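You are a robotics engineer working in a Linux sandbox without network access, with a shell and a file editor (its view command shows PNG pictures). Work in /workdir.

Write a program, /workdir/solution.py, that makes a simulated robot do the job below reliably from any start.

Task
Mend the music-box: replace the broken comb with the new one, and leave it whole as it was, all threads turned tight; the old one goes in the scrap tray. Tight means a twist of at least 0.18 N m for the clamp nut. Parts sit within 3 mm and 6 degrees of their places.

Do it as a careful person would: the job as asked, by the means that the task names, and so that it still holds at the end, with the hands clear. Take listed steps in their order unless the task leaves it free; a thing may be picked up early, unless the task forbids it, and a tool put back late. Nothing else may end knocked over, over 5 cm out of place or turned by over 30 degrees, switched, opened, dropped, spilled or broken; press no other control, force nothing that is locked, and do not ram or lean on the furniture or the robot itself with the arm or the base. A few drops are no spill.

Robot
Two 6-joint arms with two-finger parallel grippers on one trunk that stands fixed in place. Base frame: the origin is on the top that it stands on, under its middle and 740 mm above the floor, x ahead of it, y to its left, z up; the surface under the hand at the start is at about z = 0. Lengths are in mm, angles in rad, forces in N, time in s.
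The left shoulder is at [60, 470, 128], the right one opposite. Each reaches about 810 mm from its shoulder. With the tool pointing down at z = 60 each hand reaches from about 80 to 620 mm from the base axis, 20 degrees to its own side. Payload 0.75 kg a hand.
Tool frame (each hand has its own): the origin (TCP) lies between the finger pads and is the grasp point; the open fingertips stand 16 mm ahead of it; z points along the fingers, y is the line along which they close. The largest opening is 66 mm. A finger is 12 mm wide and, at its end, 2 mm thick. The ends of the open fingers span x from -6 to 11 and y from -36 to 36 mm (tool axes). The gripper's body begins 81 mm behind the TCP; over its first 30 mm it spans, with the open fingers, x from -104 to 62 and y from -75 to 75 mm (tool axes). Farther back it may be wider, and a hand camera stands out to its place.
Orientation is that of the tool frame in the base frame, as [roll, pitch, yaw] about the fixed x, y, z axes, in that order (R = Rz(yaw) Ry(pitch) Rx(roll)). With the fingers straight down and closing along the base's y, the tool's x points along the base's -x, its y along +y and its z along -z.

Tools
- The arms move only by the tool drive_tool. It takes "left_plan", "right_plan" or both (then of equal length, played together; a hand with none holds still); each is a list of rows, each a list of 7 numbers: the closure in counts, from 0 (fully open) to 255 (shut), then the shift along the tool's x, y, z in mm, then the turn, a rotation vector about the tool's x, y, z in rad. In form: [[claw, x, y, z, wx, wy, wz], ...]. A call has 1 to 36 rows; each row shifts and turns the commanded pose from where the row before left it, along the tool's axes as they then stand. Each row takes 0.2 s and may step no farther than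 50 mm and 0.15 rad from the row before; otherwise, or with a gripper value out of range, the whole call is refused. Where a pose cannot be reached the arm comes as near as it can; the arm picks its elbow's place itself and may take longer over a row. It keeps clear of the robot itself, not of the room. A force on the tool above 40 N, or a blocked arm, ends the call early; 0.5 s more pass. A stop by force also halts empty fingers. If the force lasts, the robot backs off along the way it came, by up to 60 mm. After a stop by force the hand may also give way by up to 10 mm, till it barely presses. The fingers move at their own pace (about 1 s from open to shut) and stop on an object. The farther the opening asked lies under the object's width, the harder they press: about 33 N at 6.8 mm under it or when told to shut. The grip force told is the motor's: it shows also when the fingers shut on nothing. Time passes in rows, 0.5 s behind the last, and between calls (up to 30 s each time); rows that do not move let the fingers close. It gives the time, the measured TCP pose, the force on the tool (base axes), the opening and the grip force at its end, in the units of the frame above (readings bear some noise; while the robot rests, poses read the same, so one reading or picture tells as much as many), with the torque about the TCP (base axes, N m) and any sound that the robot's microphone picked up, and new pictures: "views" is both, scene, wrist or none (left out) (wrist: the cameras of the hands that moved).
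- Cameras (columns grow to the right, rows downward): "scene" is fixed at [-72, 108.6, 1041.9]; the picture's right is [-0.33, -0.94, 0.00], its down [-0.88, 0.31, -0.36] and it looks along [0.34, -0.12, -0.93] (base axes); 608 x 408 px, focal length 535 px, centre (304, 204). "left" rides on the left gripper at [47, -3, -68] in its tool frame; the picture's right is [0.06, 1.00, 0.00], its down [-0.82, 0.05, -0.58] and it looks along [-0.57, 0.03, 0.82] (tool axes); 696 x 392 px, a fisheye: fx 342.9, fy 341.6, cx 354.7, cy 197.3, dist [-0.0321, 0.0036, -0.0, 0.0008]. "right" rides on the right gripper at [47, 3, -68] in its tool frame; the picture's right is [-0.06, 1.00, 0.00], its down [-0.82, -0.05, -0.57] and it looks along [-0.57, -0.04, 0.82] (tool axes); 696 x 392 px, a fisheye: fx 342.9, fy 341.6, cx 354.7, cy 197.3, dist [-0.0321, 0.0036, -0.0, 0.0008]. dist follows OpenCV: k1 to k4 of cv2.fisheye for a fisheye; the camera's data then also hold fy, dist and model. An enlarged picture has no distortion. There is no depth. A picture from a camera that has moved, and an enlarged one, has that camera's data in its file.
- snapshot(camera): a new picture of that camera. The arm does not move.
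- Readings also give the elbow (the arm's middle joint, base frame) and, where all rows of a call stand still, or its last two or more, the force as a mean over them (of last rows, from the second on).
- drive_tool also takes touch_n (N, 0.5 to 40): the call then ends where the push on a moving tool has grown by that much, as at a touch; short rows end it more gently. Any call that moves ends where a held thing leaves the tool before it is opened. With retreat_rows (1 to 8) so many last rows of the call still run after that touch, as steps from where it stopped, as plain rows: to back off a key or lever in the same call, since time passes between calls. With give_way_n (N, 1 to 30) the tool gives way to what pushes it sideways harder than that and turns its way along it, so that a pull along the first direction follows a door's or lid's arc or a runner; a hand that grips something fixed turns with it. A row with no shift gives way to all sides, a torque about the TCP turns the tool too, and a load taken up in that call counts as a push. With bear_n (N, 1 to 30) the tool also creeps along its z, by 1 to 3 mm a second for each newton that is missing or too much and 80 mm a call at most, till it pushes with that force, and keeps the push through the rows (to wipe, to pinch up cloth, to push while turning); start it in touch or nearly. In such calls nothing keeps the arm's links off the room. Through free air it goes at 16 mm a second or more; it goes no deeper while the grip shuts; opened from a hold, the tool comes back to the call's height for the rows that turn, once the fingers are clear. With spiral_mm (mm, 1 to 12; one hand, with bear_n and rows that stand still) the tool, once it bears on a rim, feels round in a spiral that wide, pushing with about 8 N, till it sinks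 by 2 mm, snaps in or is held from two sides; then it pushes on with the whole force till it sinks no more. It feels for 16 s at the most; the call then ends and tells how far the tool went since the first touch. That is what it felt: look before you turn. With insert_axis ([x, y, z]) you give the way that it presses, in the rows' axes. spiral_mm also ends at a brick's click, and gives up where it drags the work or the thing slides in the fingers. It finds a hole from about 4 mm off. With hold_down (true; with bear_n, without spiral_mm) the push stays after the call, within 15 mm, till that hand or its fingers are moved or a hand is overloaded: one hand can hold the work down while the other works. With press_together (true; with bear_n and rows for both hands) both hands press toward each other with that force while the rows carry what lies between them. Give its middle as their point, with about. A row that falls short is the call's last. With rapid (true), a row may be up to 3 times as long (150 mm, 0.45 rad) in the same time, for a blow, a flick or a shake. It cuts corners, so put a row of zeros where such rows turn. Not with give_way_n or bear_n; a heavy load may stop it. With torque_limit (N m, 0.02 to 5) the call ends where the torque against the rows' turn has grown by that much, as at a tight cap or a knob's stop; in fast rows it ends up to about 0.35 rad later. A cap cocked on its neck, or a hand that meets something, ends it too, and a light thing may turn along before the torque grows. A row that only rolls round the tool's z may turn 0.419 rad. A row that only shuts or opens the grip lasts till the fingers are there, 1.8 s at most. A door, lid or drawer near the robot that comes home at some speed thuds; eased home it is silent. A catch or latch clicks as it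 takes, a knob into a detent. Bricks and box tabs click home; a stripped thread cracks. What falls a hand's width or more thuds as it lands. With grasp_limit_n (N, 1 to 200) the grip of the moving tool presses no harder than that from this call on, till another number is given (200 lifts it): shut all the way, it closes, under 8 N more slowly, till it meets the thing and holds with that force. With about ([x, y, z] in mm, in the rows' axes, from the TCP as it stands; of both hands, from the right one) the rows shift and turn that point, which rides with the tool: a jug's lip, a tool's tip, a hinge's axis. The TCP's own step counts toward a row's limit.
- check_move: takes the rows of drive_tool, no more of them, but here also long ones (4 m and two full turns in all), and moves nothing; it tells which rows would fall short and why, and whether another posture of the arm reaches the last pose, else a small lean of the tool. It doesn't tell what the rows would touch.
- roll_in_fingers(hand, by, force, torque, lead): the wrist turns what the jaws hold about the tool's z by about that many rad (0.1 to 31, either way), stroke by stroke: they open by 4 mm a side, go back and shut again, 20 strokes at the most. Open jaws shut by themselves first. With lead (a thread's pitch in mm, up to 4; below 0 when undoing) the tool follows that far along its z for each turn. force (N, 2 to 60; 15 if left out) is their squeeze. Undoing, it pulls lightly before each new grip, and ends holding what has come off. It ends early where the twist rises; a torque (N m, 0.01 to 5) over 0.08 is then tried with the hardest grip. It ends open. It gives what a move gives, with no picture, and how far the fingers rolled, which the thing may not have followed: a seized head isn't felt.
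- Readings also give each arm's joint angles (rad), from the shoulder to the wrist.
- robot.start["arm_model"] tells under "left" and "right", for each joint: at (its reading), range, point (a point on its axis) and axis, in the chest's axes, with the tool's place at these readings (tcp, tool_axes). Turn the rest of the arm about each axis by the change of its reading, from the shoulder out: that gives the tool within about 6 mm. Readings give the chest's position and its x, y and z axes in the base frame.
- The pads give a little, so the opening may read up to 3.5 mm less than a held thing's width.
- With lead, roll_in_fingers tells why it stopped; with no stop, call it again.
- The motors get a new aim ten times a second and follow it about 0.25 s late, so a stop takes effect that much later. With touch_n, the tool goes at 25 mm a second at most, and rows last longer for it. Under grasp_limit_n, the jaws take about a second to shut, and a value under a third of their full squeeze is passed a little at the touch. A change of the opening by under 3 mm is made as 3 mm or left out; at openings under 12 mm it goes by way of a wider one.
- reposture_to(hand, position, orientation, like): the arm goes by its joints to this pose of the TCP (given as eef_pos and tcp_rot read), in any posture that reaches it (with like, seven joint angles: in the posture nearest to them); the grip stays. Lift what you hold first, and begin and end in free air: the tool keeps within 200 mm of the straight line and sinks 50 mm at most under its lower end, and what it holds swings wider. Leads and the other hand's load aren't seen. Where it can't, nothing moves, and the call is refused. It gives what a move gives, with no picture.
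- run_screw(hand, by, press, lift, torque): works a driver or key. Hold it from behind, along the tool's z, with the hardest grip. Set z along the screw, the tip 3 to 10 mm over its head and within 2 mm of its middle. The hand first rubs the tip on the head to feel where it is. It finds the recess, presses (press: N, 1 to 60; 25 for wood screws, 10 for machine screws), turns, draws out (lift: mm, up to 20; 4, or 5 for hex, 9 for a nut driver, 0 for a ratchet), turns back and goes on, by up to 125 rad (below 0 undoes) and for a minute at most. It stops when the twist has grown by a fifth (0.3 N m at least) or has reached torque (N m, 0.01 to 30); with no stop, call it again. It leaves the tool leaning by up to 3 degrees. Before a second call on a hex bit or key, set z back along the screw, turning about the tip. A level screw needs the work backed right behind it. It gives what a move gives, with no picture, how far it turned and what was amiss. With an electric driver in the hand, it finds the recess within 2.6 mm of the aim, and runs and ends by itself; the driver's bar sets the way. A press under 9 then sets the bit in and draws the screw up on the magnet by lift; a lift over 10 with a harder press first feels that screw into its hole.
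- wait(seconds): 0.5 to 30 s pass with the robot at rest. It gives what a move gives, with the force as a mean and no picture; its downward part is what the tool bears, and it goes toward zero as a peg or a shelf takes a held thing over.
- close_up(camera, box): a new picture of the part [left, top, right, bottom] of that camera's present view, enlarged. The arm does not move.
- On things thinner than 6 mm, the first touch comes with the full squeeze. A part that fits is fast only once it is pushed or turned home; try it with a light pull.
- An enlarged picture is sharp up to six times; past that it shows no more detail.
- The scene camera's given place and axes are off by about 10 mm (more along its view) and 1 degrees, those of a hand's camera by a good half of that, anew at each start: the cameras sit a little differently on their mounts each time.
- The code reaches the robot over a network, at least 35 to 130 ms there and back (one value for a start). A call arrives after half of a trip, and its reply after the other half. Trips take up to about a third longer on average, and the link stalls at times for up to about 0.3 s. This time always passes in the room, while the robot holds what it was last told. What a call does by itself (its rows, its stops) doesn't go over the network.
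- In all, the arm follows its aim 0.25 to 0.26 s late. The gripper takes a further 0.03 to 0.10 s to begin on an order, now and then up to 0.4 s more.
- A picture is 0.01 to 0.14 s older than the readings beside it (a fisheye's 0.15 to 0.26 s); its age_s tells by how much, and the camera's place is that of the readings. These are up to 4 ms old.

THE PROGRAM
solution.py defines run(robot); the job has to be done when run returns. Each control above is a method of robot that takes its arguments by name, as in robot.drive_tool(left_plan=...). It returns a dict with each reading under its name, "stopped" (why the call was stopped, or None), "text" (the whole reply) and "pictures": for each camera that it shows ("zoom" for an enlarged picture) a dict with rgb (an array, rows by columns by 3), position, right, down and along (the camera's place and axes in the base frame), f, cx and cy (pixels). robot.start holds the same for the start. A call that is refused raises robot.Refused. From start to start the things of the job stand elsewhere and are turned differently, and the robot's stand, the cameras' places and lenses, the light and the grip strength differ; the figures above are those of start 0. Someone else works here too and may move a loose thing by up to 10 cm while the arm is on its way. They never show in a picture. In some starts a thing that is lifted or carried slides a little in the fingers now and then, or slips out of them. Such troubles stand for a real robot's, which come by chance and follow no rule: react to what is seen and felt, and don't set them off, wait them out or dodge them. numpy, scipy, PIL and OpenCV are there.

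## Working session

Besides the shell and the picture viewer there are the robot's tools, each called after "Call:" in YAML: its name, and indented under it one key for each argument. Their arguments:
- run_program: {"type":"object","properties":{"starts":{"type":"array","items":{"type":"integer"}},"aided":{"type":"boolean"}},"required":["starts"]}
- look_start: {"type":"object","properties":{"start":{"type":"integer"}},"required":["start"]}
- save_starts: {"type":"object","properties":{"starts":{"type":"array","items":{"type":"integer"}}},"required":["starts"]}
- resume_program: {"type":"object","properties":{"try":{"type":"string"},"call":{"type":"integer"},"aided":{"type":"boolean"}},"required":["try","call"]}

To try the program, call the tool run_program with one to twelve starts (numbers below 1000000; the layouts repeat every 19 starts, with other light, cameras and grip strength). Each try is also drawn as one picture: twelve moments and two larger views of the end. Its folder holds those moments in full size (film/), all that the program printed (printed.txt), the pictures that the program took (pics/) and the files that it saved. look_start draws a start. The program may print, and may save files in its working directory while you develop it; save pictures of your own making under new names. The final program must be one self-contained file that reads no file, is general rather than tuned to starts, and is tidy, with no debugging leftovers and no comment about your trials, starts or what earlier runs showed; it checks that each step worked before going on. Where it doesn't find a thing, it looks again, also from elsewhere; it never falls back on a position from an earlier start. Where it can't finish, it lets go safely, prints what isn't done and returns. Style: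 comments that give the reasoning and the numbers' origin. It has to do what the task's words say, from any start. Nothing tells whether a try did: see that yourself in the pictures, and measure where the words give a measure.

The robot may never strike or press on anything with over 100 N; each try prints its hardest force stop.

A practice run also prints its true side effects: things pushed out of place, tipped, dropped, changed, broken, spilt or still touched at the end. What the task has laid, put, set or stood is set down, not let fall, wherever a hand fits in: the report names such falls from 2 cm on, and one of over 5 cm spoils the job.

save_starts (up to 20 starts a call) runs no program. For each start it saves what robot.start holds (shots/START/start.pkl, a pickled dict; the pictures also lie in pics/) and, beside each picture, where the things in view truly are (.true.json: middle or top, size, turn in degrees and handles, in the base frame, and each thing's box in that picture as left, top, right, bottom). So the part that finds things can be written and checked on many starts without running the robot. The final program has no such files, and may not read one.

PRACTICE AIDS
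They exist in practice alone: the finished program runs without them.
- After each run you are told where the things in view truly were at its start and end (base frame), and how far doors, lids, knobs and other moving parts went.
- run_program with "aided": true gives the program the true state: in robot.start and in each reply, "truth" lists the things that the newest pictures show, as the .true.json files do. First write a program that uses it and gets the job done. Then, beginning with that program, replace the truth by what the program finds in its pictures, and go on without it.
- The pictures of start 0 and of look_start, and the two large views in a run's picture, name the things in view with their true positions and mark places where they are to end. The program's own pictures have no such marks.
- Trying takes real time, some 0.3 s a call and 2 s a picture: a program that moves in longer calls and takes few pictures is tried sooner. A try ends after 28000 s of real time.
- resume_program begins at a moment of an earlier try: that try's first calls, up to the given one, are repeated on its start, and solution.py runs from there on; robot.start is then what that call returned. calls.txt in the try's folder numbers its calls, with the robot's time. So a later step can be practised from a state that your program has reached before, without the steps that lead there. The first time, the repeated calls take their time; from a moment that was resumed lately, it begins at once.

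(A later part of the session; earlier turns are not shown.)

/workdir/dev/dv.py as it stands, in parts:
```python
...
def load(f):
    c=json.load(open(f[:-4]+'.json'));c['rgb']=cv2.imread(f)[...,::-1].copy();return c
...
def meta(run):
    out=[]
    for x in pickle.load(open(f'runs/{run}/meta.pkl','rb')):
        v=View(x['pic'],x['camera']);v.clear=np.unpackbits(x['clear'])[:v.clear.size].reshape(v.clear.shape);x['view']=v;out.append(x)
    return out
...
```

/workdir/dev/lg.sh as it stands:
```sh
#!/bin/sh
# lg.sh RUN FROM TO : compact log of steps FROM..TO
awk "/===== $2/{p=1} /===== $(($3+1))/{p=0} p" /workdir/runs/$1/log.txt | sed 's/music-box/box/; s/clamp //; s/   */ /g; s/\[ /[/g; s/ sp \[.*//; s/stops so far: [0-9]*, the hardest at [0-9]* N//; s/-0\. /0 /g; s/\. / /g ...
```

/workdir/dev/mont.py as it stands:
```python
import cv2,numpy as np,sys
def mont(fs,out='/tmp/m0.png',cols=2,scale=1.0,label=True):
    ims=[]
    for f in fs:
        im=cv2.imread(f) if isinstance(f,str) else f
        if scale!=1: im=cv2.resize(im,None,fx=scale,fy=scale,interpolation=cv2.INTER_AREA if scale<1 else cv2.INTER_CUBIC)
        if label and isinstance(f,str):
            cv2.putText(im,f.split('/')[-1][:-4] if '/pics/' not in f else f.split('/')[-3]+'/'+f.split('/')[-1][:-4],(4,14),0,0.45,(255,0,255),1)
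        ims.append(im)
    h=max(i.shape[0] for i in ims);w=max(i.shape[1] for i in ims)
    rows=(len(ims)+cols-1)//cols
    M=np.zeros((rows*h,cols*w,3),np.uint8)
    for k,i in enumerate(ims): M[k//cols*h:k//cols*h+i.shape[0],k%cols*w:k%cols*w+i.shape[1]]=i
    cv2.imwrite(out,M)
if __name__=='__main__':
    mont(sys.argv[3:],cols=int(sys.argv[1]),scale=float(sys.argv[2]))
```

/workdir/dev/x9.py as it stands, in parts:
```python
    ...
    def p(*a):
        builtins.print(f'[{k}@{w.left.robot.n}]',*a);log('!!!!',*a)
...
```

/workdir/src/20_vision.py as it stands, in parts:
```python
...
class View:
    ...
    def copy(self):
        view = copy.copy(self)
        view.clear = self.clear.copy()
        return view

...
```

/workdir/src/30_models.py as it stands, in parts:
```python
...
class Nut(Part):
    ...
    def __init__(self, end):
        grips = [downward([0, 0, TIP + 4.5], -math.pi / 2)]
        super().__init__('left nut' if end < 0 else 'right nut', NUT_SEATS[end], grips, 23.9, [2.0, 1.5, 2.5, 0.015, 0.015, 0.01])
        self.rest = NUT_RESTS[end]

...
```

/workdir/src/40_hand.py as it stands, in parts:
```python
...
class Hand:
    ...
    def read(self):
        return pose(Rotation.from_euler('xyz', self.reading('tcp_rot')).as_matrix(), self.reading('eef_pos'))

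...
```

View /tmp/m0.png

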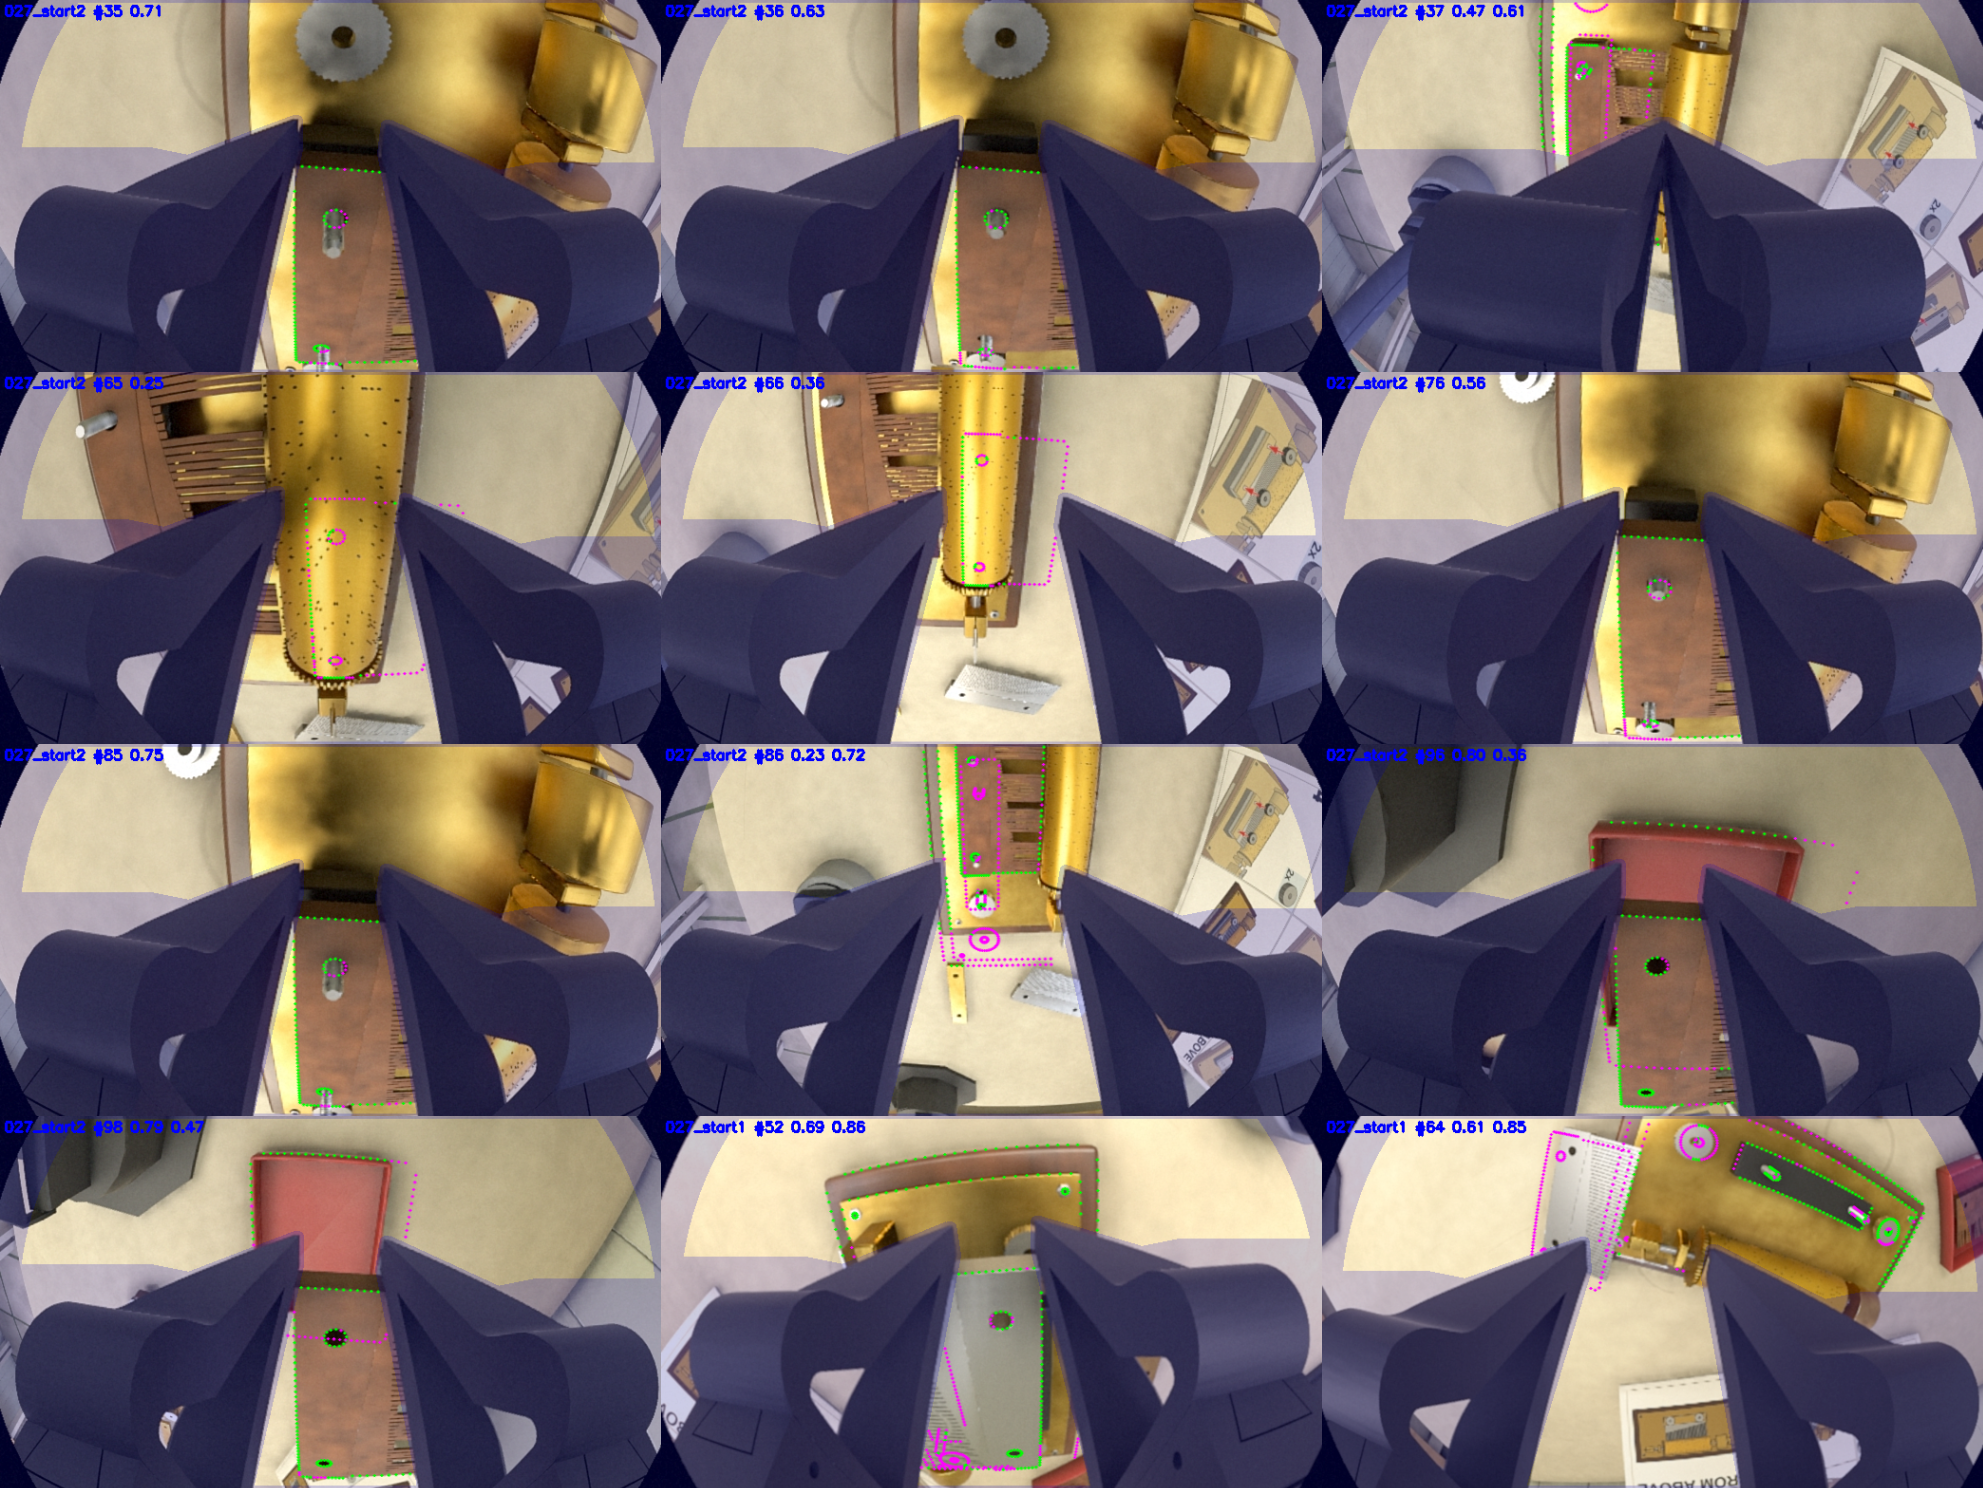

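```bash
cd /workdir && for s in 0 1 3 4 6 13 15 17; do echo "== $s"; dev/lg.sh 027_start$s 4 5 | awk '/nestle/{n=$0; c++; k=0} /held/{k++; if(k==1){print c"x",n; c=0}; if(k<=3)printf "      %s\n",$0; last=$0} /set down/{print "      last",last; print "      "$0} /Trouble|left the tool/{print}' | sed 's/ T \[[^]]*\]//; s/#[0-9]* t=[0-9]* held . [a-z]* comb//; s/n=[0-9]* //; s/nestle //' ; done | cut -c1-110
```

```text
== 0
4x  broken comb [-1.54 0.49 -1.15 -0.01 0.3 -0.89] F [-1.4 5.7 12.4] z 60.1
        0.73 [0.3 0.2 0.4 0.4 0.3 -1.3] gap 24.4
        0.77 [0.1 0 0.7 0.1 0.1 -1.4] gap 24.4
        0.72 [0.6 -0.1 0.5 0 -0.9 -1.4] gap 24.4
      last   0.70 [0.5 -0.1 0.8 -0.1 -1.3 -1.4] gap 24.4
       set down broken comb [3.09] F [1.8 -0.6 -1.8] z 23.3
4x  new comb [-0.63 1.42 1.17 -0.24 -0.02 0.24] F [-5.5 -3.6 -0.6] z 15.8
        0.81 [-1.2 0 -0.3 0.2 0.4 0 ] gap 24.4
        0.83 [-1.1 0.2 -0.4 0.4 0.2 0.1] gap 24.4
        0.82 [-1.2 0 -0.1 -0.1 -0.1 0.1] gap 24.4
== 1
4x  broken comb [-1.32 -1.03 -1.69 0.19 0.02 0.53] F [6.8 -8.3 -2.6] z 60.6
        0.70 [1.6 -0.4 1.7 -4.3 0.4 0.6] gap 25.7
        0.66 [1 -0.4 1.8 -3.5 -0.1 0.8] gap 24.5
        0.64 [0.9 -0.4 1.9 -3.4 -0.6 0.8] gap 24.5
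      last   0.66 [0.8 -0.5 1.9 -4.5 -0.9 0.9] gap 24.5
       set down broken comb [2.9] F [-2.2 0.3 4.4] z 22.0
2x  new comb [0.07 -1.12 -0.45 0.17 -0.19 0.74] F [-3.3 -5.4 1.5] z 17.5
        0.70 [0.1 0.2 -0.3 0.2 -0.3 1.4] gap 24.5
        0.67 [0.2 0 -0.4 0.1 -0.4 1.4] gap 24.5
        0.69 [0.3 -0.2 -0.4 -0.2 -0.8 1.3] gap 24.5
!!!! Trouble: the box is out of the right hand's reach.
      last   0.69 [0.3 -0.2 -0.4 -0.2 -0.8 1.3] gap 24.5
       set down new comb [0.5] F [-0.1 -0.5 -1.8] z 18.0
4x  new comb [1.15 -1.94 0.08 0.74 0.29 0.38] F [-2.4 21.7 -0.8] z 17.0
        0.75 [1.2 -0.3 0.4 -0.1 0 -0.1] gap 24.5
        0.75 [1.3 -0.3 0.3 -0.3 0 -0.1] gap 24.5
!!!! Trouble: the left arm was stopped on its way.
       [333 drive_tool] stopped in row 4 (left hand): the held thing left the tool; CP is now the measured one
 [333 drive_tool] stopped in row 4 (left hand): the held thing left the tool; CP is now the measured one
!!!! Trouble: the new comb has slipped out of the left hand.
!!!! Trouble: the left hand does not get to the new comb.
!!!! Trouble: the left hand does not get to the new comb.
!!!! Trouble: the left hand does not get to the new comb.
== 3
3x  broken comb [-1.21 0.64 -0.32 -0.18 0.31 -0.99] F [0.1 1.3 7.2] z 59.3
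        0.67 [0.1 0.1 0.8 0.4 0.1 -1.2] gap 24.4
        0.69 [0.3 0.1 0.9 0.8 -0.3 -0.7] gap 24.4
      last   0.69 [0.3 0.1 0.9 0.8 -0.3 -0.7] gap 24.4
       set down broken comb [4.14] F [-1 -6.1 -1.4] z 20.3
2x  broken comb [-0.75 -0.57 0.1 0.6 -0.53 0.74] F [-2.7 7.7 2.3] z 16.9
        0.87 [-0.3 0.6 -0.6 0.3 -0.5 1.1] gap 24.9
        0.89 [-0.3 0.6 -0.4 0.8 -0.7 1 ] gap 24.9
        0.66 [-0.2 0.5 -0.3 0.5 -1 1 ] gap 25.0
      last   0.89 [-0.3 0.5 -0.4 0.6 -1.4 1 ] gap 25.0
       set down broken comb [2.73] F [0 -0.2 -2.3] z 24.1
!!!! Trouble: the jaws shut to 0.0 mm on the new comb.
6x  new comb [-0.33 0.22 -0.74 0.4 0.19 0.14] F [0.4 1.8 6 ] z 17.7
        0.88 [-0.3 0 0 0 0 0.7] gap 24.4
        0.86 [-0.2 0 -0.1 0.1 -0.1 0.7] gap 24.4
        0.78 [-0.3 -0.1 0.2 -0.2 -0.6 0.6] gap 24.4
== 4
3x  broken comb [-0.65 1.37 0.72 -0.3 0.03 -0.61] F [3.9 -7.2 7.8] z 58.3
        0.73 [1.4 0 1.4 -3.8 0.5 -0.5] gap 25.8
        0.73 [0.7 -0.5 1.5 -3.5 -0.2 -1 ] gap 24.6
        0.72 [0.1 -0.3 2.2 -3.6 -1.5 -0.6] gap 24.6
      last   0.77 [0.1 -0.3 2.2 -3.7 -1.8 -0.5] gap 24.6
       set down broken comb [4.8] F [-1.5 1.4 -2.3] z 23.7
2x  new comb [-1.4 0 -0.21 -0.03 -0.49 1.66] F [-6 -3.5 -0.5] z 17.2
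        0.78 [-1.1 0.1 -0.5 -1.7 -0.5 1.9] gap 25.1
        0.75 [-1 0.1 -0.3 -2 -0.9 2.1] gap 25.1
        0.80 [-1.5 0.2 -0.2 -0.2 -1.3 2.1] gap 25.1
== 6
4x  broken comb [-1.11 -1.41 -1 -0.19 0.3 -0.07] F [-7.2 20.7 3.6] z 60.0
        0.73 [0.6 -0.5 -0.4 -4.2 0.8 -0.3] gap 24.8
        0.73 [0.6 -0.5 -0.3 -4.3 0.4 -0.3] gap 24.8
        0.61 [1 -0.9 -0.1 -3.6 -0.8 -0.4] gap 24.8
      last   0.68 [0.8 -0.9 0 -4.1 -1 -0.2] gap 24.8
       set down broken comb [2.35] F [1.3 -2.4 -2.4] z 23.4
2x  new comb [-1.04 0.21 -0.01 -0.05 -0.2 -0.38] F [-7 -1.4 2.6] z 17.0
        0.76 [-1 -0.2 0 0.8 -0.3 -0.6] gap 24.5
        0.79 [-1.1 -0.3 0.1 0.9 -0.4 -0.6] gap 24.5
        0.74 [-0.4 0.1 -0.3 1 -0.6 -0.2] gap 24.5
== 13
3x  broken comb [-0.07 0.45 -0.21 -0.08 0.57 0.01] F [-2.7 10.8 0.2] z 59.2
        0.73 [0.3 -0.2 0 -0.5 0.4 -0.2] gap 24.4
        0.76 [0.5 -0.1 -0.3 -0.5 0.5 -0.1] gap 24.4
        0.63 [0 0.1 0.1 0 -0.1 0.1] gap 24.4
      last   0.76 [0 0.1 0.2 0.2 -0.3 0.1] gap 24.4
       set down broken comb [1.78] F [0.3 -0.6 -2.4] z 22.6
4x  new comb [-1.75 0.48 -0.66 -0.16 -0.17 -0.01] F [3.4 2.5 -6.1] z 17.6
        0.88 [-1.3 -0.1 -1 -0.4 -0.3 -0.5] gap 24.4
        0.86 [-1.3 -0.1 -0.9 -0.1 -0.4 -0.5] gap 24.4
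        0.82 [-1.3 0 -0.8 0 -0.8 -0.4] gap 24.4
== 15
2x  broken comb [-0.27 1.64 -0.97 0.19 -0.27 -0.89] F [-4.8 14 -0.2] z 60.0
        0.73 [-0.6 -0.4 -0.7 0.3 -0.1 -1.9] gap 25.0
        0.76 [-0.2 -0.6 -0.7 -0.3 -0.7 -1.9] gap 25.0
        0.54 [-0.4 -0.4 0.3 0.8 -5.3 -1.1] gap 25.0
      last   0.77 [-0.3 -0.3 0.5 1 -6.5 -1.3] gap 24.8
       set down broken comb [2.05] F [-0.6 0.8 -4 ] z 22.6
3x  new comb [-0.9 -0.37 -0.97 -0.01 -0.07 -0.38] F [-5.9 -3.4 -1.5] z 17.9
        0.79 [-0.4 0.1 -1.4 1.3 0.1 -0.1] gap 24.5
        0.80 [-0.3 -0.2 -1.4 0 0 -0.2] gap 24.5
      last   0.80 [-0.3 -0.2 -1.4 0 0 -0.2] gap 24.5
       set down new comb [4.33] F [0.6 0.5 -4.8] z 22.7
2x  new comb [0.12 -1.03 0.53 0.52 0.22 -0.02] F [1 0.7 5.7] z 16.5
        0.73 [0.4 0.6 0.8 1.7 0.1 1 ] gap 24.5
        0.75 [0.5 0.4 0.7 0.3 0 1 ] gap 24.5
        0.84 [0.3 0 0.9 0 -0.4 0.8] gap 24.5
== 17
2x  broken comb [-1.49 0.31 -0.47 0.07 -0.28 -1.02] F [-4.1 12.6 0.6] z 59.4
        0.76 [-0.5 -0.5 -0.2 0 -0.5 -1.7] gap 25.1
        0.77 [-0.1 -0.2 -0.3 0.4 -2 -1.2] gap 25.1
        0.23 [-0.6 0.2 -0.3 -0.4 -2.6 0.6] gap 24.4
      last   0.80 [-0.5 0 1.5 0.3 -6.9 -0.1] gap 24.4
       set down broken comb [2.79] F [-0.7 1.5 -1.9] z 22.3
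2x  new comb [-0.71 0.93 0.39 0.09 -0.29 -1.22] F [-4.5 -4.8 2.6] z 16.6
        0.81 [-0.5 -0.3 0.5 1.2 -0.5 -2.1] gap 24.8
        0.70 [-0.4 -0.1 0.5 1 -0.6 -1.8] gap 24.4
       [290 drive_tool] stopped in row 9 (right hand): the held thing left the tool; CP is now the measured on
 [290 drive_tool] stopped in row 9 (right hand): the held thing left the tool; CP is now the measured one
!!!! Trouble: the new comb has slipped out of the right hand.
2x  new comb [0.47 -0.39 -0.14 0.88 0.32 1.22] F [0.6 -1.1 5.3] z 17.2
        0.73 [0.6 0.3 0.2 0.7 0.3 1.6] gap 24.4
        0.67 [0.8 0.7 0.4 2 0 2 ] gap 24.4
        0.78 [0.3 -0.1 0.4 0.3 -0.2 1.6] gap 24.4
```

```bash
cd /workdir && f(){ dev/lg.sh $1 $2 $2 | sed 's/ tcp/ @/; s/broken //; s/right nut//; s/left nut//' | cut -c1-125; }; f 027_start13 2 | head -42; echo; f 027_start3 5 | head -22; echo;  f 027_start17 5 | sed -n 8,18p; f 027_start2 0
```

```text
===== 2 take off the 
 #15 t=175 see r box 0.82 n=416 d [-8.6 2.1 -2.3 -1.2 -0.5 -0.1] @ [33.4 -33.5 193.1]
 #15 t=175 part r  0.80 n=56 [0 0 0 0 0 0.]
 #16 t=178 see r box 0.83 n=410 d [0 0.4 0.5 -0.2 0 0.2] @ [42.1 -33.9 126.8]
 #16 t=178 part r  0.77 n=55 [0 0 0.1 0 0 0 ]
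 #17 t=183 see r box 0.78 n=356 d [-0.1 0.1 0.1 -0.2 -0.1 -0.1] @ [41.1 -37.5 97.9]
 #17 t=183 part r  0.71 n=50 [0.1 0 0 0 0 0 ]
 down  [1.89 1.84 -0.57 -0.45 0.51 -0.13] F [-0.4 1 4.3] T [-0.33 0.15 0 ] z 81.1
 regrip  [0.24 -2.23 0.93] F [0.1 0.3 3 ] T [-0.09 0.02 0.04] z 79.6
 stroke  [4.59 0.73 23.5 ] F [-1.7 -3.6 1 ] T [-0.31 -0.06 -0.09] z 79.2
 regrip  [-0.06 -0.53 2.46] F [0.4 -0.8 1.1] T [-0.17 -0.02 0.03] z 78.8
 stroke  [4.59 1.46 24.1 ] F [-2.6 -8.6 -0.1] T [0.19 -0.26 -0.06] z 79.2
 regrip  [-0.46 -1.63 3.29] F [1 3 2.6] T [-0.28 -0.02 0.04] z 78.7
 stroke  [4.6 2.19 24.2 ] F [1.2 5.6 -5.2] T [0.6 -0.04 -0.06] z 82.6
 regrip  [1.34 2.37 -2.57] F [0.5 2.6 -4.3] T [0.28 -0.12 0.01] z 85.3
 [134 drive_tool] stopped in row 4 (right hand): the force on the tool passed its limit at 40 N (the readings are from after 
 stroke  [0.58 2.29 0 ] F [-0.9 5 0 ] T [0.03 -0.09 0 ] z 85.6
!!!! Trouble: the fingers have come off the .
 #18 t=222 see r box 0.66 n=213 d [-0.3 0.9 0.1 -0.9 -0.3 -0.1] @ [47.2 -48.5 106.6]
 #18 t=222 part r  0.74 n=52 [-0.1 0.1 2.6 0 0 0 ]
 #19 t=225 see r box 0.80 n=396 d [0.1 -0.3 0 0.8 0.2 0.1] @ [41.5 -37.8 132.2]
 #19 t=225 part r  0.80 n=56 [-0.1 0.1 2.3 0 0 0 ]
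 #20 t=229 see r box 0.82 n=386 d [0.1 -0.6 -0.2 0.3 0 0.1] @ [41.4 -34.8 106.9]
 #20 t=229 part r  0.74 n=52 [-0.1 0.1 2.2 0 0 0 ]
 #21 t=233 see r box 0.80 n=366 d [0.2 0 0.1 -0.3 0 -0.1] @ [42.4 -36.1 98 ]
 #21 t=233 part r  0.71 n=50 [0 0.1 2.1 0 0 0 ]
 down  [1.18 0.89 0.17 -0.06 0.35 0 ] F [-0.3 0.1 4 ] T [-0.27 0.15 -0.02] z 82.5
 regrip  [0.42 -1.15 1.07] F [-0.6 1.4 4.1] T [-0.38 0.01 0.03] z 81.6
 stroke  [4.6 2.86 24.2 ] F [-1.3 -6.1 0.1] T [-0.11 -0.08 -0.01] z 81.7
 regrip  [-0.38 -0.35 2.8 ] F [-1.4 -6.5 -0.2] T [0.2 -0.14 0.06] z 80.6
 stroke  [4.59 3.59 23.6 ] F [-0.7 -2.1 -10.6] T [-0.05 -0.09 -0.02] z 86.2
 regrip  [-0.48 -2.45 -5.67] F [1.9 7.5 -2.2] T [-0.26 0 0.02] z 89.8
 stroke  [4.59 4.32 23.5 ] F [2 7.8 -1.2] T [0.03 -0.05 0.02] z 83.7
 regrip  [0.32 0.85 0.36] F [1.7 5.7 -2.1] T [-0.11 0.14 0.02] z 84.5
 stroke  [4.58 5.05 24.1 ] F [0.3 2.3 -0.9] T [0.5 0.03 -0.06] z 85.3
 regrip  [0.12 1.55 0.09] F [2.6 6.1 -1.4] T [-0.2 0.09 0 ] z 85.5
 stroke  [4.58 5.78 24.1 ] F [-0.4 -0.2 -4.7] T [0.49 -0.1 -0.03] z 86.6
 regrip  [1.62 1.85 -1.38] F [0.7 7.2 -2.9] T [-0.12 -0.02 0 ] z 87.7
 stroke  [4.6 6.51 23.5 ] F [0.8 3 -5.6] T [0.24 -0.07 -0.01] z 90.7
 pull box [1.9] F [2.5 7.9 -3.6] T [-0.26 -0.05 0.03] z 92.6
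 pull box [4.9] F [0.4 1.5 -7.1] T [0.29 -0.17 0.03] z 95.6
 #22 t=302 held r  0.63 n=45 [0.4 0.1 -2.9 -0.1 -0.4 0 ] gap 23.5

===== 5 fit the new comb
 [273 drive_tool] the left upper arm leant on something, up to 23 N
 #51 t=428 see r new comb 0.88 n=121 d [6.3 5.4 -0.2 0.2 -0.2 -0.5] @ [67.2 -14.2 152.6]
 #52 t=430 see r new comb 0.88 n=106 d [-0.1 -0.4 -2 0.6 0.9 -1 ] @ [69.3 -21.6 59.5]
 #53 t=434 see r new comb 0.88 n=101 d [-1.1 0.1 -0.4 -0.1 0.4 -0.4] @ [65.6 -22.6 32.2]
 #54 t=438 see r new comb 0.89 n=103 d [-0.5 0.1 0.1 0.1 0.1 -0.1] @ [67.5 -21.7 31.1]
 #55 t=441 see r new comb 0.88 n=103 d [-0.6 0 -0.3 0.1 0.1 -0.2] @ [65.2 -20.8 20.7]
 nestle new comb [2.66 -0.25 -3.55 -0.02 -0.43 0.28] F [0.4 1.3 5.4] T [-0.17 0.24 0.02] z 20.7
 #56 t=444 see r new comb 0.87 n=99 d [-0.3 -0.3 -0.4 0.6 0.2 0 ] @ [61.7 -23.3 17.9]
 nestle new comb [-0.98 2.26 -0.99 0.49 0.14 0.12] F [-5.1 -2.1 5.3] T [-0.26 0.22 0.02] z 17.9
 #57 t=447 see r new comb 0.88 n=102 d [0.3 0 0.3 -0.3 0.2 -0.1] @ [61.4 -20.8 18.4]
 nestle new comb [-1.26 -0.21 -1.48 -0.34 -0.44 0.36] F [6.1 4.5 -2.5] T [-0.16 0.33 0.01] z 18.4
 #58 t=449 see r new comb 0.87 n=102 d [0.7 0.1 -0.1 0 -0.1 -0.2] @ [62.7 -19.9 15.7]
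 nestle new comb [-0.03 -1.05 1.26 0.48 0.4 0.11] F [-9.6 -3.6 7.4] T [0.17 -0.4 0.02] z 15.7
!!!! Trouble: the jaws shut to 0.0 mm on the new comb.
 #59 t=461 see r new comb 0.87 n=112 d [8.7 13.6 3 -0.2 -1.5 9.1] @ [72.6 -8 151.1]
 #60 t=464 see r new comb 0.87 n=108 d [0 1 -2.2 -0.1 0.9 -1 ] @ [64.9 -22.1 65.8]
 #61 t=468 see r new comb 0.89 n=105 d [-0.9 0.5 -0.6 0.2 0.1 -0.4] @ [69.1 -20.7 34.1]
 #62 t=471 see r new comb 0.90 n=103 d [-0.7 0.1 0.5 0 0.1 -0.2] @ [65.8 -22.4 19.2]
 nestle new comb [3.19 1.38 -2.04 0.14 -0.15 0.08] F [0 1.1 4.5] T [-0.25 0.21 0.09] z 19.2
 #63 t=474 see r new comb 0.87 n=101 d [-0.2 -0.4 -0.1 0.5 0.1 0 ] @ [62.3 -21.2 17.7]
 nestle new comb [-0.33 0.22 -0.74 0.4 0.19 0.14] F [0.4 1.8 6 ] T [-0.21 0.3 0.02] z 17.7

 #50 t=465 see r new comb 0.86 n=86 d [0.2 -0.2 -0.1 -0.1 0 -0.3] @ [-67.9 -20.5 20 ]
 nestle new comb [5.3 0.49 -2.81 0.1 -0.02 0.54] F [0.7 -0.2 5.8] T [-0.19 0.23 -0.07] z 20.0
 #51 t=468 see r new comb 0.80 n=81 d [-2 -0.7 -0.8 0 -0.2 1.2] @ [-62 -20.1 16.6]
 nestle new comb [-0.71 0.93 0.39 0.09 -0.29 -1.22] F [-4.5 -4.8 2.6] T [-0.19 0.18 0.01] z 16.6
 #52 t=470 held r new comb 0.81 n=78 [-0.5 -0.3 0.5 1.2 -0.5 -2.1] gap 24.8
 #53 t=474 held r new comb 0.70 n=68 [-0.4 -0.1 0.5 1 -0.6 -1.8] gap 24.4
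 [290 drive_tool] stopped in row 9 (right hand): the held thing left the tool; CP is now the measured one
!!!! Trouble: the new comb has slipped out of the right hand.
 #54 t=484 fallen r new comb 0.90 n=132 [247.7 -281.6 -1.6 0.6 -1.4 -0.7]
 #55 t=494 see r new comb 0.88 n=124 d [5.5 1 2.6 0.5 0 -0.4] @ [70.6 -17.8 152.8]
 #56 t=496 see r new comb 0.87 n=109 d [1.9 -1.8 -1.4 0.2 0 -0.8] @ [67.7 -22.5 61.1]
===== 0 find the box, the tray and the new comb
 #4 t=22 see l box 0.00 n=0 d [0 0 0 0 0 0.] @ [-22.3 -5.8 198.2]
 #5 t=25 see l box 0.00 n=0 d [0 0 0 0 0 0.] @ [-23.7 -8.8 196.2]
 #6 t=28 see l box 0.74 n=197 d [-50.6 -17.3 0.3 -1.4 -7 178.9] @ [-26.4 -7.3 196.3]
 #7 t=36 see l scrap tray 0.71 n=57 d [9.8 -14.5 1.6 0.2 -1.2 -0.4] @ [21.6 3.9 203.7]
 #8 t=43 see r new comb 0.91 n=133 d [-1.3 11.4 2 -0.9 2.2 -0.8] @ [-5 -12.8 203.4]
```

```bash
cd /workdir && grep -h "^   \[" runs/027_*/log.txt runs/026*/log.txt | sed 's/^ *\[[0-9]* [a-z_]*\] *//; s/[-0-9.]\+/N/g; s/left\|right/S/g' | cut -c1-110 | sort | uniq -c | sort -rn | head -20; grep -n "leant" runs/027_*/log.txt | cut -c1-150; sed -n 128,136p runs/027_start13/calls.txt | cut -c1-260; sed -n 268,275p runs/027_start3/calls.txt | cut -c1-200
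```

```text
     85 stopped in row N (S hand): TOUCH; CP now lies on the row's line, as far along as the tool got
     35 S hand out of reach, approached as far as the arm can: row N (row N: joint N at its end (N is at the shoulder)
     28 stopped in row N (S hand): the torque grew by the amount asked; CP is now the measured one
     11 stopped in row N (S hand): the force on the tool passed its limit at N N (the readings are from after the stop
      9 the S tool went since the first touch: [N, N, N] | stopped in row N (S hand): it sank and bears again, or is h
      7 stopped in row N (S hand): the held thing S the tool; CP is now the measured one
      6 the S tool went since the first touch: [N, N, N]
      5 S hand out of reach, approached as far as the arm can: row N (row N: the arm is stretched; short by N mm and N
      1 the S upper arm leant on something, up to N N
      1 heard: thud
runs/027_start3/log.txt:152:   [273 drive_tool] the left upper arm leant on something, up to 23 N
128 206.5 s drive_tool
129 209.5 s drive_tool
130 210.5 s drive_tool
131 213.4 s drive_tool
132 215.4 s drive_tool
133 216.5 s drive_tool
134 217.7 s drive_tool
135 218.9 s drive_tool
136 220.4 s drive_tool
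268 416.4 s drive_tool
269 417.6 s drive_tool
270 418.6 s wait
271 418.6 s snapshot
272 419.8 s drive_tool
273 424.2 s drive_tool
274 426.5 s drive_tool
275 427.6 s wait
```

View /workdir/runs/027_start3/film.png

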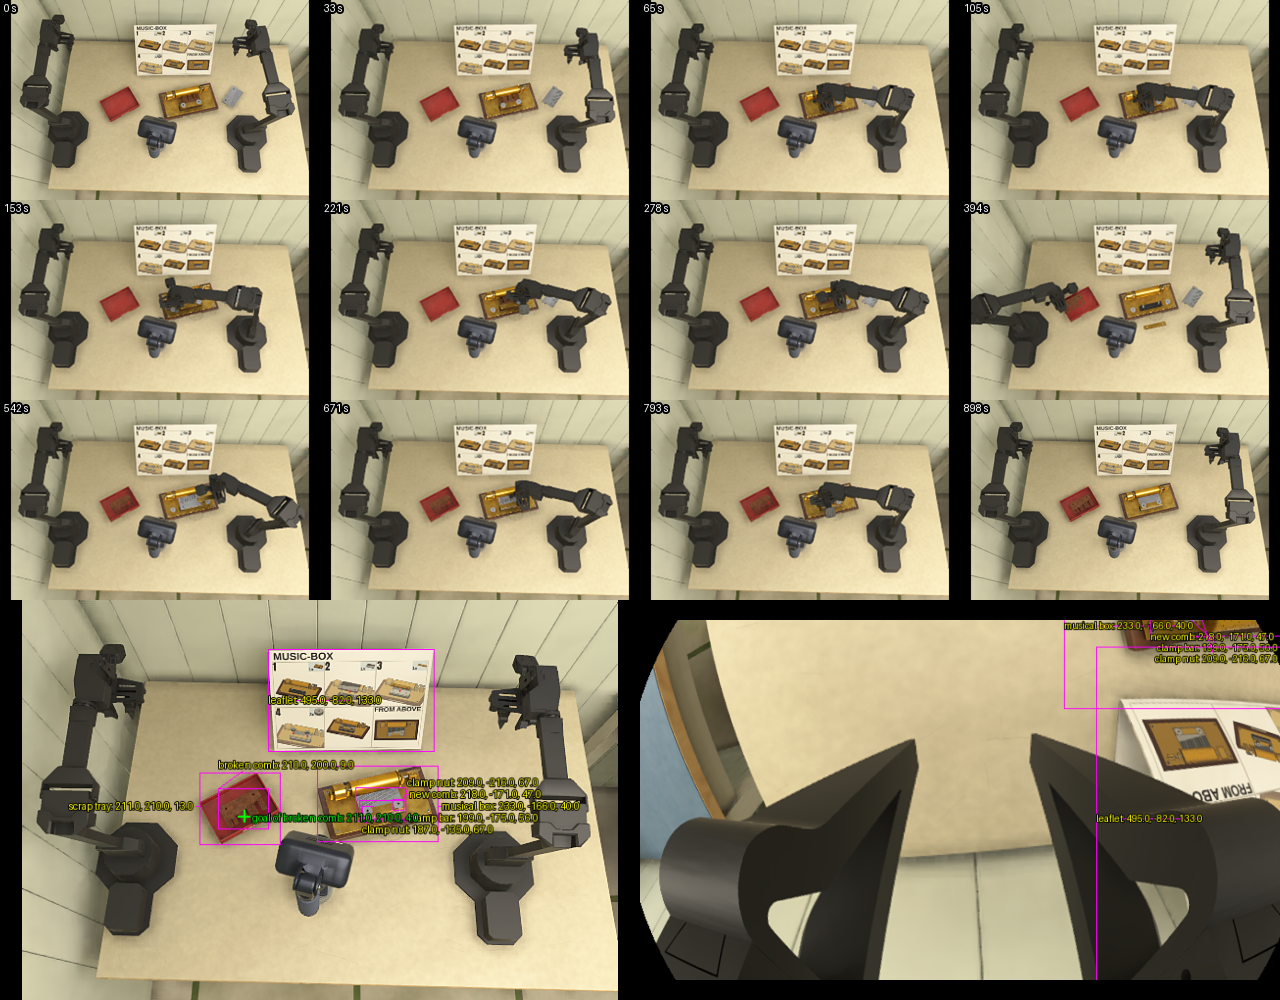

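```bash
cd /workdir && cat > /tmp/a.py <<'E'
exec(open('dev/dv.py').read())
s=pickle.load(open('shots/3/start.pkl','rb'))
a=s['arm_model']['left']
for k in ('at','range','point','axis','tcp','tool_axes'): print(k,np.array(a[k]).round(3).tolist())
print(s['left_eef_pos'],s['left_elbow'],s['left_joint angles'],s['chest position'])
print(s['text'][:1500])
for k in range(19):
    s=pickle.load(open(f'shots/{k}/start.pkl','rb'));print(k,s['left_eef_pos'],s['left_elbow'],s['right_eef_pos'],s['right_elbow'])
ims=[pickle.load(open(f'shots/{k}/start.pkl','rb'))['pictures']['scene']['rgb'][...,::-1].copy() for k in range(19)]
mont(ims,cols=5,scale=.62)
E
python /tmp/a.py
```

```text
at [0.003, -0.064, 0.0, 1.55, -0.003, 1.669, 0.002]
range [[-3.054, 3.054], [-1.815, 1.222], [0.0, 0.0], [0.035, 3.107], [-3.054, 3.054], [-1.833, 2.199], [-3.054, 3.054]]
point [[60.0, 470.0, -48.0], [60.0, 470.0, 0.0], [60.0, 470.0, 0.0], [100.1, 469.9, 303.2], [299.4, 469.2, 320.2], [399.0, 468.8, 328.7], [397.6, 469.2, 223.9]]
axis [[0.0, 0.0, -1.0], [0.004, 1.0, 0.0], [0.0, 0.0, 0.0], [0.004, 1.0, 0.0], [-0.996, 0.004, -0.085], [0.003, 1.0, 0.003], [0.013, -0.003, 1.0]]
tcp [396.4, 469.5, 129.0]
tool_axes [[-1.0, 0.0, 0.013], [0.0, 1.0, 0.003], [-0.013, 0.003, -1.0]]
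[396.4, 469.4, 257.1] [99.9, 470.1, 431.0] [0.003, -0.065, 0.0, 1.55, -0.003, 1.669, 0.002] [-0.1, -0.1, 127.9]
time: 0.0
left_eef_pos: [396.4, 469.4, 257.1]
left_tcp_rot: [3.138, -0.012, 3.141]
left_force: [0.1, 0.6, -0.6]
left_wrist_torque: [-0.02, 0.04, 0.0]
left_finger_gap: 66.0
left_grasp_force: 0.0
left_joint angles: [0.003, -0.065, 0.0, 1.55, -0.003, 1.669, 0.002]
left_elbow: [99.9, 470.1, 431.0]
right_eef_pos: [390.1, -410.6, 260.9]
right_tcp_rot: [-3.136, -0.012, 3.141]
right_force: [0.7, 0.0, 0.3]
right_wrist_torque: [0.03, -0.02, 0.02]
right_finger_gap: 66.0
right_grasp_force: 0.0
right_joint angles: [0.18, -0.066, 0.0, 1.539, -0.003, 1.682, 0.18]
right_elbow: [98.9, -463.2, 430.8]
chest position: [-0.1, -0.1, 127.9]
chest axes: [[1.0, 0.0, 0.0], [0.0, 1.0, 0.0], [0.0, 0.0, 1.0]]
0 [335.5, 108.1, 246.9] [159.8, 339.0, 386.2] [324.8, -136.8, 259.3] [143.2, -366.1, 403.0]
1 [321.1, 267.9, 284.3] [89.8, 446.9, 431.9] [288.6, -7.1, 224.2] [166.2, -255.8, 319.9]
2 [291.3, 344.3, 259.0] [30.0, 486.1, 431.8] [289.2, 1.3, 223.7] [172.1, -241.0, 296.8]
3 [396.4, 469.4, 257.1] [99.9, 470.1, 431.0] [390.1, -410.6, 260.9] [98.9, -463.2, 430.8]
4 [287.5, 22.9, 223.9] [157.8, 277.9, 344.8] [363.1, -286.7, 247.9] [110.2, -439.9, 428.0]
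5 [332.3, 118.0, 264.9] [156.0, 345.9, 390.2] [323.0, -140.9, 224.9] [138.0, -372.1, 407.1]
6 [287.7, 17.0, 224.2] [159.9, 270.2, 336.8] [283.2, -211.3, 305.4] [96.0, -429.0, 429.0]
7 [351.0, 225.9, 226.1] [123.0, 417.0, 422.0] [333.8, -116.1, 225.1] [152.9, -350.2, 394.1]
8 [319.4, 149.6, 275.7] [138.1, 374.1, 407.9] [324.0, -139.5, 259.5] [142.2, -367.8, 405.0]
9 [344.4, 76.4, 224.5] [174.2, 311.9, 364.0] [360.5, -273.3, 261.0] [113.1, -434.9, 426.9]
10 [331.0, 120.0, 224.6] [150.1, 353.9, 396.0] [324.9, -136.8, 224.9] [140.9, -368.0, 405.1]
11 [313.0, 163.2, 281.5] [129.0, 387.0, 414.0] [330.5, -125.5, 224.6] [148.0, -358.0, 399.0]
12 [333.1, 113.5, 224.4] [154.2, 348.0, 392.1] [311.3, -165.7, 225.9] [121.9, -395.1, 417.9]
13 [321.6, 145.4, 225.0] [135.0, 376.0, 409.1] [315.2, -157.5, 225.8] [128.1, -386.9, 414.9]
14 [395.4, 470.9, 203.8] [99.0, 470.0, 430.8] [313.1, -338.5, 342.0] [66.9, -466.0, 433.9]
15 [346.7, 64.9, 224.2] [181.0, 300.0, 352.0] [314.4, -275.1, 328.3] [91.0, -446.3, 430.9]
16 [334.5, 110.1, 225.0] [156.0, 344.0, 390.1] [333.6, -114.2, 225.0] [153.9, -347.8, 393.1]
17 [316.4, 155.4, 225.4] [129.0, 385.1, 413.9] [328.0, -129.3, 225.4] [145.0, -362.1, 401.2]
18 [337.8, 99.4, 224.4] [162.2, 334.0, 382.9] [352.0, -223.5, 225.9] [125.1, -414.9, 421.9]
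```

View /tmp/m0.png

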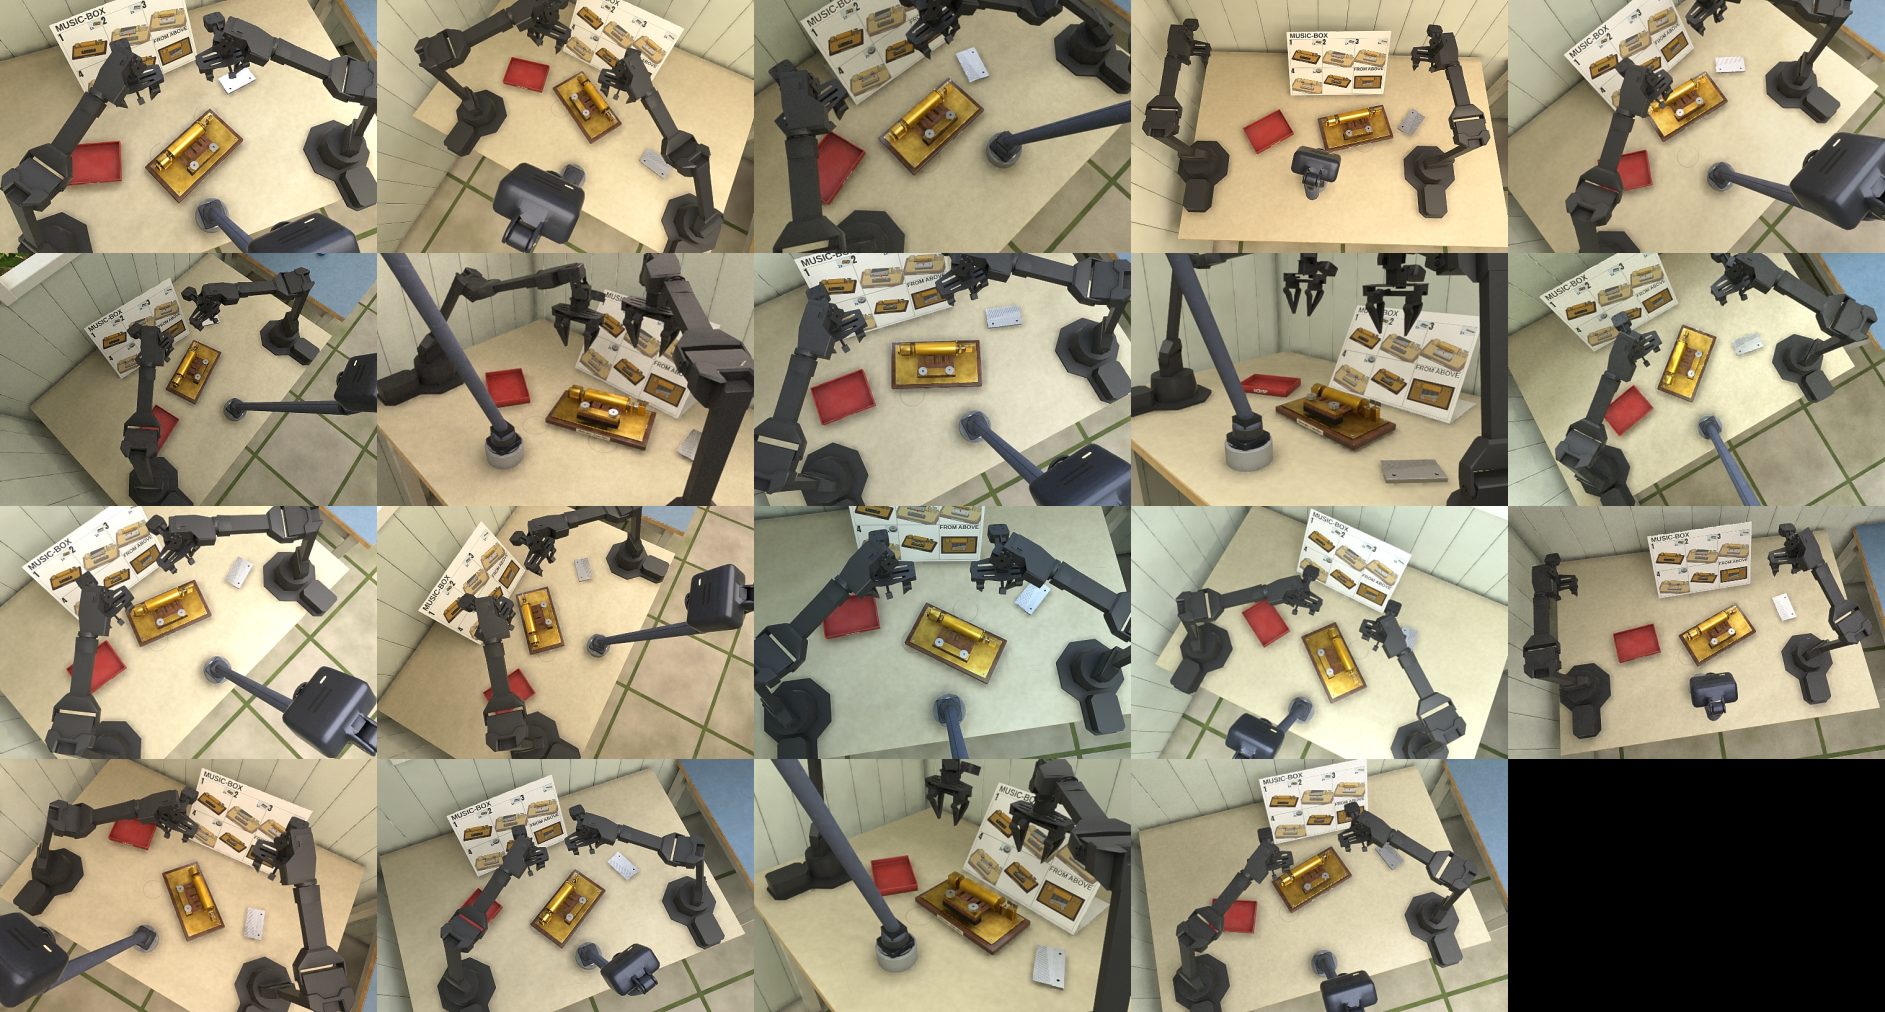

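```bash
cd /workdir && cat > /tmp/a.py <<'E'
exec(open('dev/dv.py').read())
def lean(p):
    a=p[:2]-[60,470];d=np.linalg.norm(a);h=p[2]+72;r=math.hypot(d,h)
    ang=math.atan2(h,d)+math.acos(r/606);L=-305.8*math.cos(ang);s=-a[1]/d
    return np.r_[d,math.degrees(math.asin(s)),L,L*s,(L+85)*s+30*math.sqrt(1-s*s)].round()
for run in ('027_start3','027_start6','027_start17'):
  for i,x in enumerate(meta(run)):
    if x['side']=='left' and lean(x['read'][:3,3])[3]>5: print(run,i,x['n'],x['read'][:3,3].round(),lean(x['read'][:3,3]))
E
python /tmp/a.py; sed -n 146,153p runs/027_start3/log.txt | cut -c1-200
```

```text
027_start3 7 28 [221. 248. 202.] [275.  54.  27.  22. 108.]
027_start3 46 256 [172. 303.  89.] [201.  56.  72.  60. 147.]
027_start3 47 259 [197. 270.  83.] [242.  56.  23.  19. 106.]
027_start3 50 271 [190. 278.  51.] [232.  56.  12.  10.  97.]
027_start6 5 23 [168. 285. 200.] [214.  60.  89.  77. 166.]
027_start6 44 250 [242. 330.  90.] [230.  38.  40.  24. 100.]
027_start6 45 253 [204. 299.  82.] [224.  50.  42.  32. 116.]
027_start6 46 256 [210. 292.  57.] [232.  50.  16.  12.  97.]
027_start6 47 263 [210. 294.  54.] [231.  50.  15.  11.  96.]
027_start6 119 557 [207. 268. 197.] [250.  54.  52.  42. 129.]
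027_start6 121 563 [201. 407. 202.] [155.  24. 150.  61. 123.]
027_start6 126 578 [308. 402. 198.] [257.  15.  45.  12.  63.]
027_start6 138 618 [208. 268. 195.] [250.  54.  51.  42. 128.]
027_start6 140 624 [197. 409. 201.] [150.  24. 154.  63. 125.]
027_start6 145 639 [308. 403. 200.] [256.  15.  46.  12.  63.]
027_start6 157 679 [204. 268. 199.] [249.  54.  54.  44. 130.]
027_start6 159 685 [200. 407. 201.] [153.  24. 151.  62. 125.]
027_start6 164 700 [308. 400. 197.] [257.  16.  44.  12.  64.]
027_start6 176 740 [208. 269. 197.] [250.  54.  52.  42. 129.]
027_start6 178 746 [199. 408. 204.] [152.  24. 152.  62. 124.]
027_start17 5 23 [183. 318. 200.] [195.  51. 108.  84. 169.]
027_start17 136 620 [204. 267. 202.] [249.  55.  53.  43. 130.]
027_start17 138 626 [202. 408. 198.] [155.  24. 149.  60. 121.]
027_start17 143 641 [309. 403. 200.] [258.  15.  44.  11.  63.]
027_start17 155 681 [208. 269. 200.] [250.  54.  52.  42. 128.]
027_start17 157 687 [201. 409. 201.] [153.  24. 151.  60. 122.]
027_start17 162 702 [307. 403. 199.] [256.  15.  46.  12.  63.]
027_start17 174 742 [207. 265. 198.] [252.  54.  50.  41. 127.]
027_start17 176 748 [197. 411. 200.] [149.  23. 155.  61. 122.]
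027_start17 181 763 [310. 404. 200.] [258.  15.  44.  11.  62.]
027_start17 193 803 [205. 269. 203.] [248.  54.  55.  44. 131.]
027_start17 195 809 [199. 407. 200.] [153.  24. 151.  62. 124.]
  set down broken comb [2.73] F [ 0.  -0.2 -2.3] T [-0.05 -0.11 -0.1 ] z 24.1
  #50 t=419 see l scrap tray 0.60 n=83 d [ 0.5 -0.3 -1.3 -0.3  0.4 -0.2] tcp [ 66.8 -15.8  51.8] sp [0.09 0.28 0.19]
  #50 t=419 part l broken comb 0.81 n=93 [-370.4  106.5  -37.9    0.2    0.1 -166.4]
   truth [('musical box', [233.0, -165.0, 40.0], -75.0, 0), ('new comb', [270.0, -414.0, 5.0], 144.0, 0), ('clamp bar', [100.0, -199.0, 4.0], -76.0, 0), ('clamp nut', [174.0, -80.0, 33.0], -66.0, 0), 
CHECKPOINT 5 271
===== 5 fit the new comb
   [273 drive_tool] the left upper arm leant on something, up to 23 N
  #51 t=428 see r new comb 0.88 n=121 d [ 6.3  5.4 -0.2  0.2 -0.2 -0.5] tcp [ 67.2 -14.2 152.6] sp [0.68 1.51 0.94]
```

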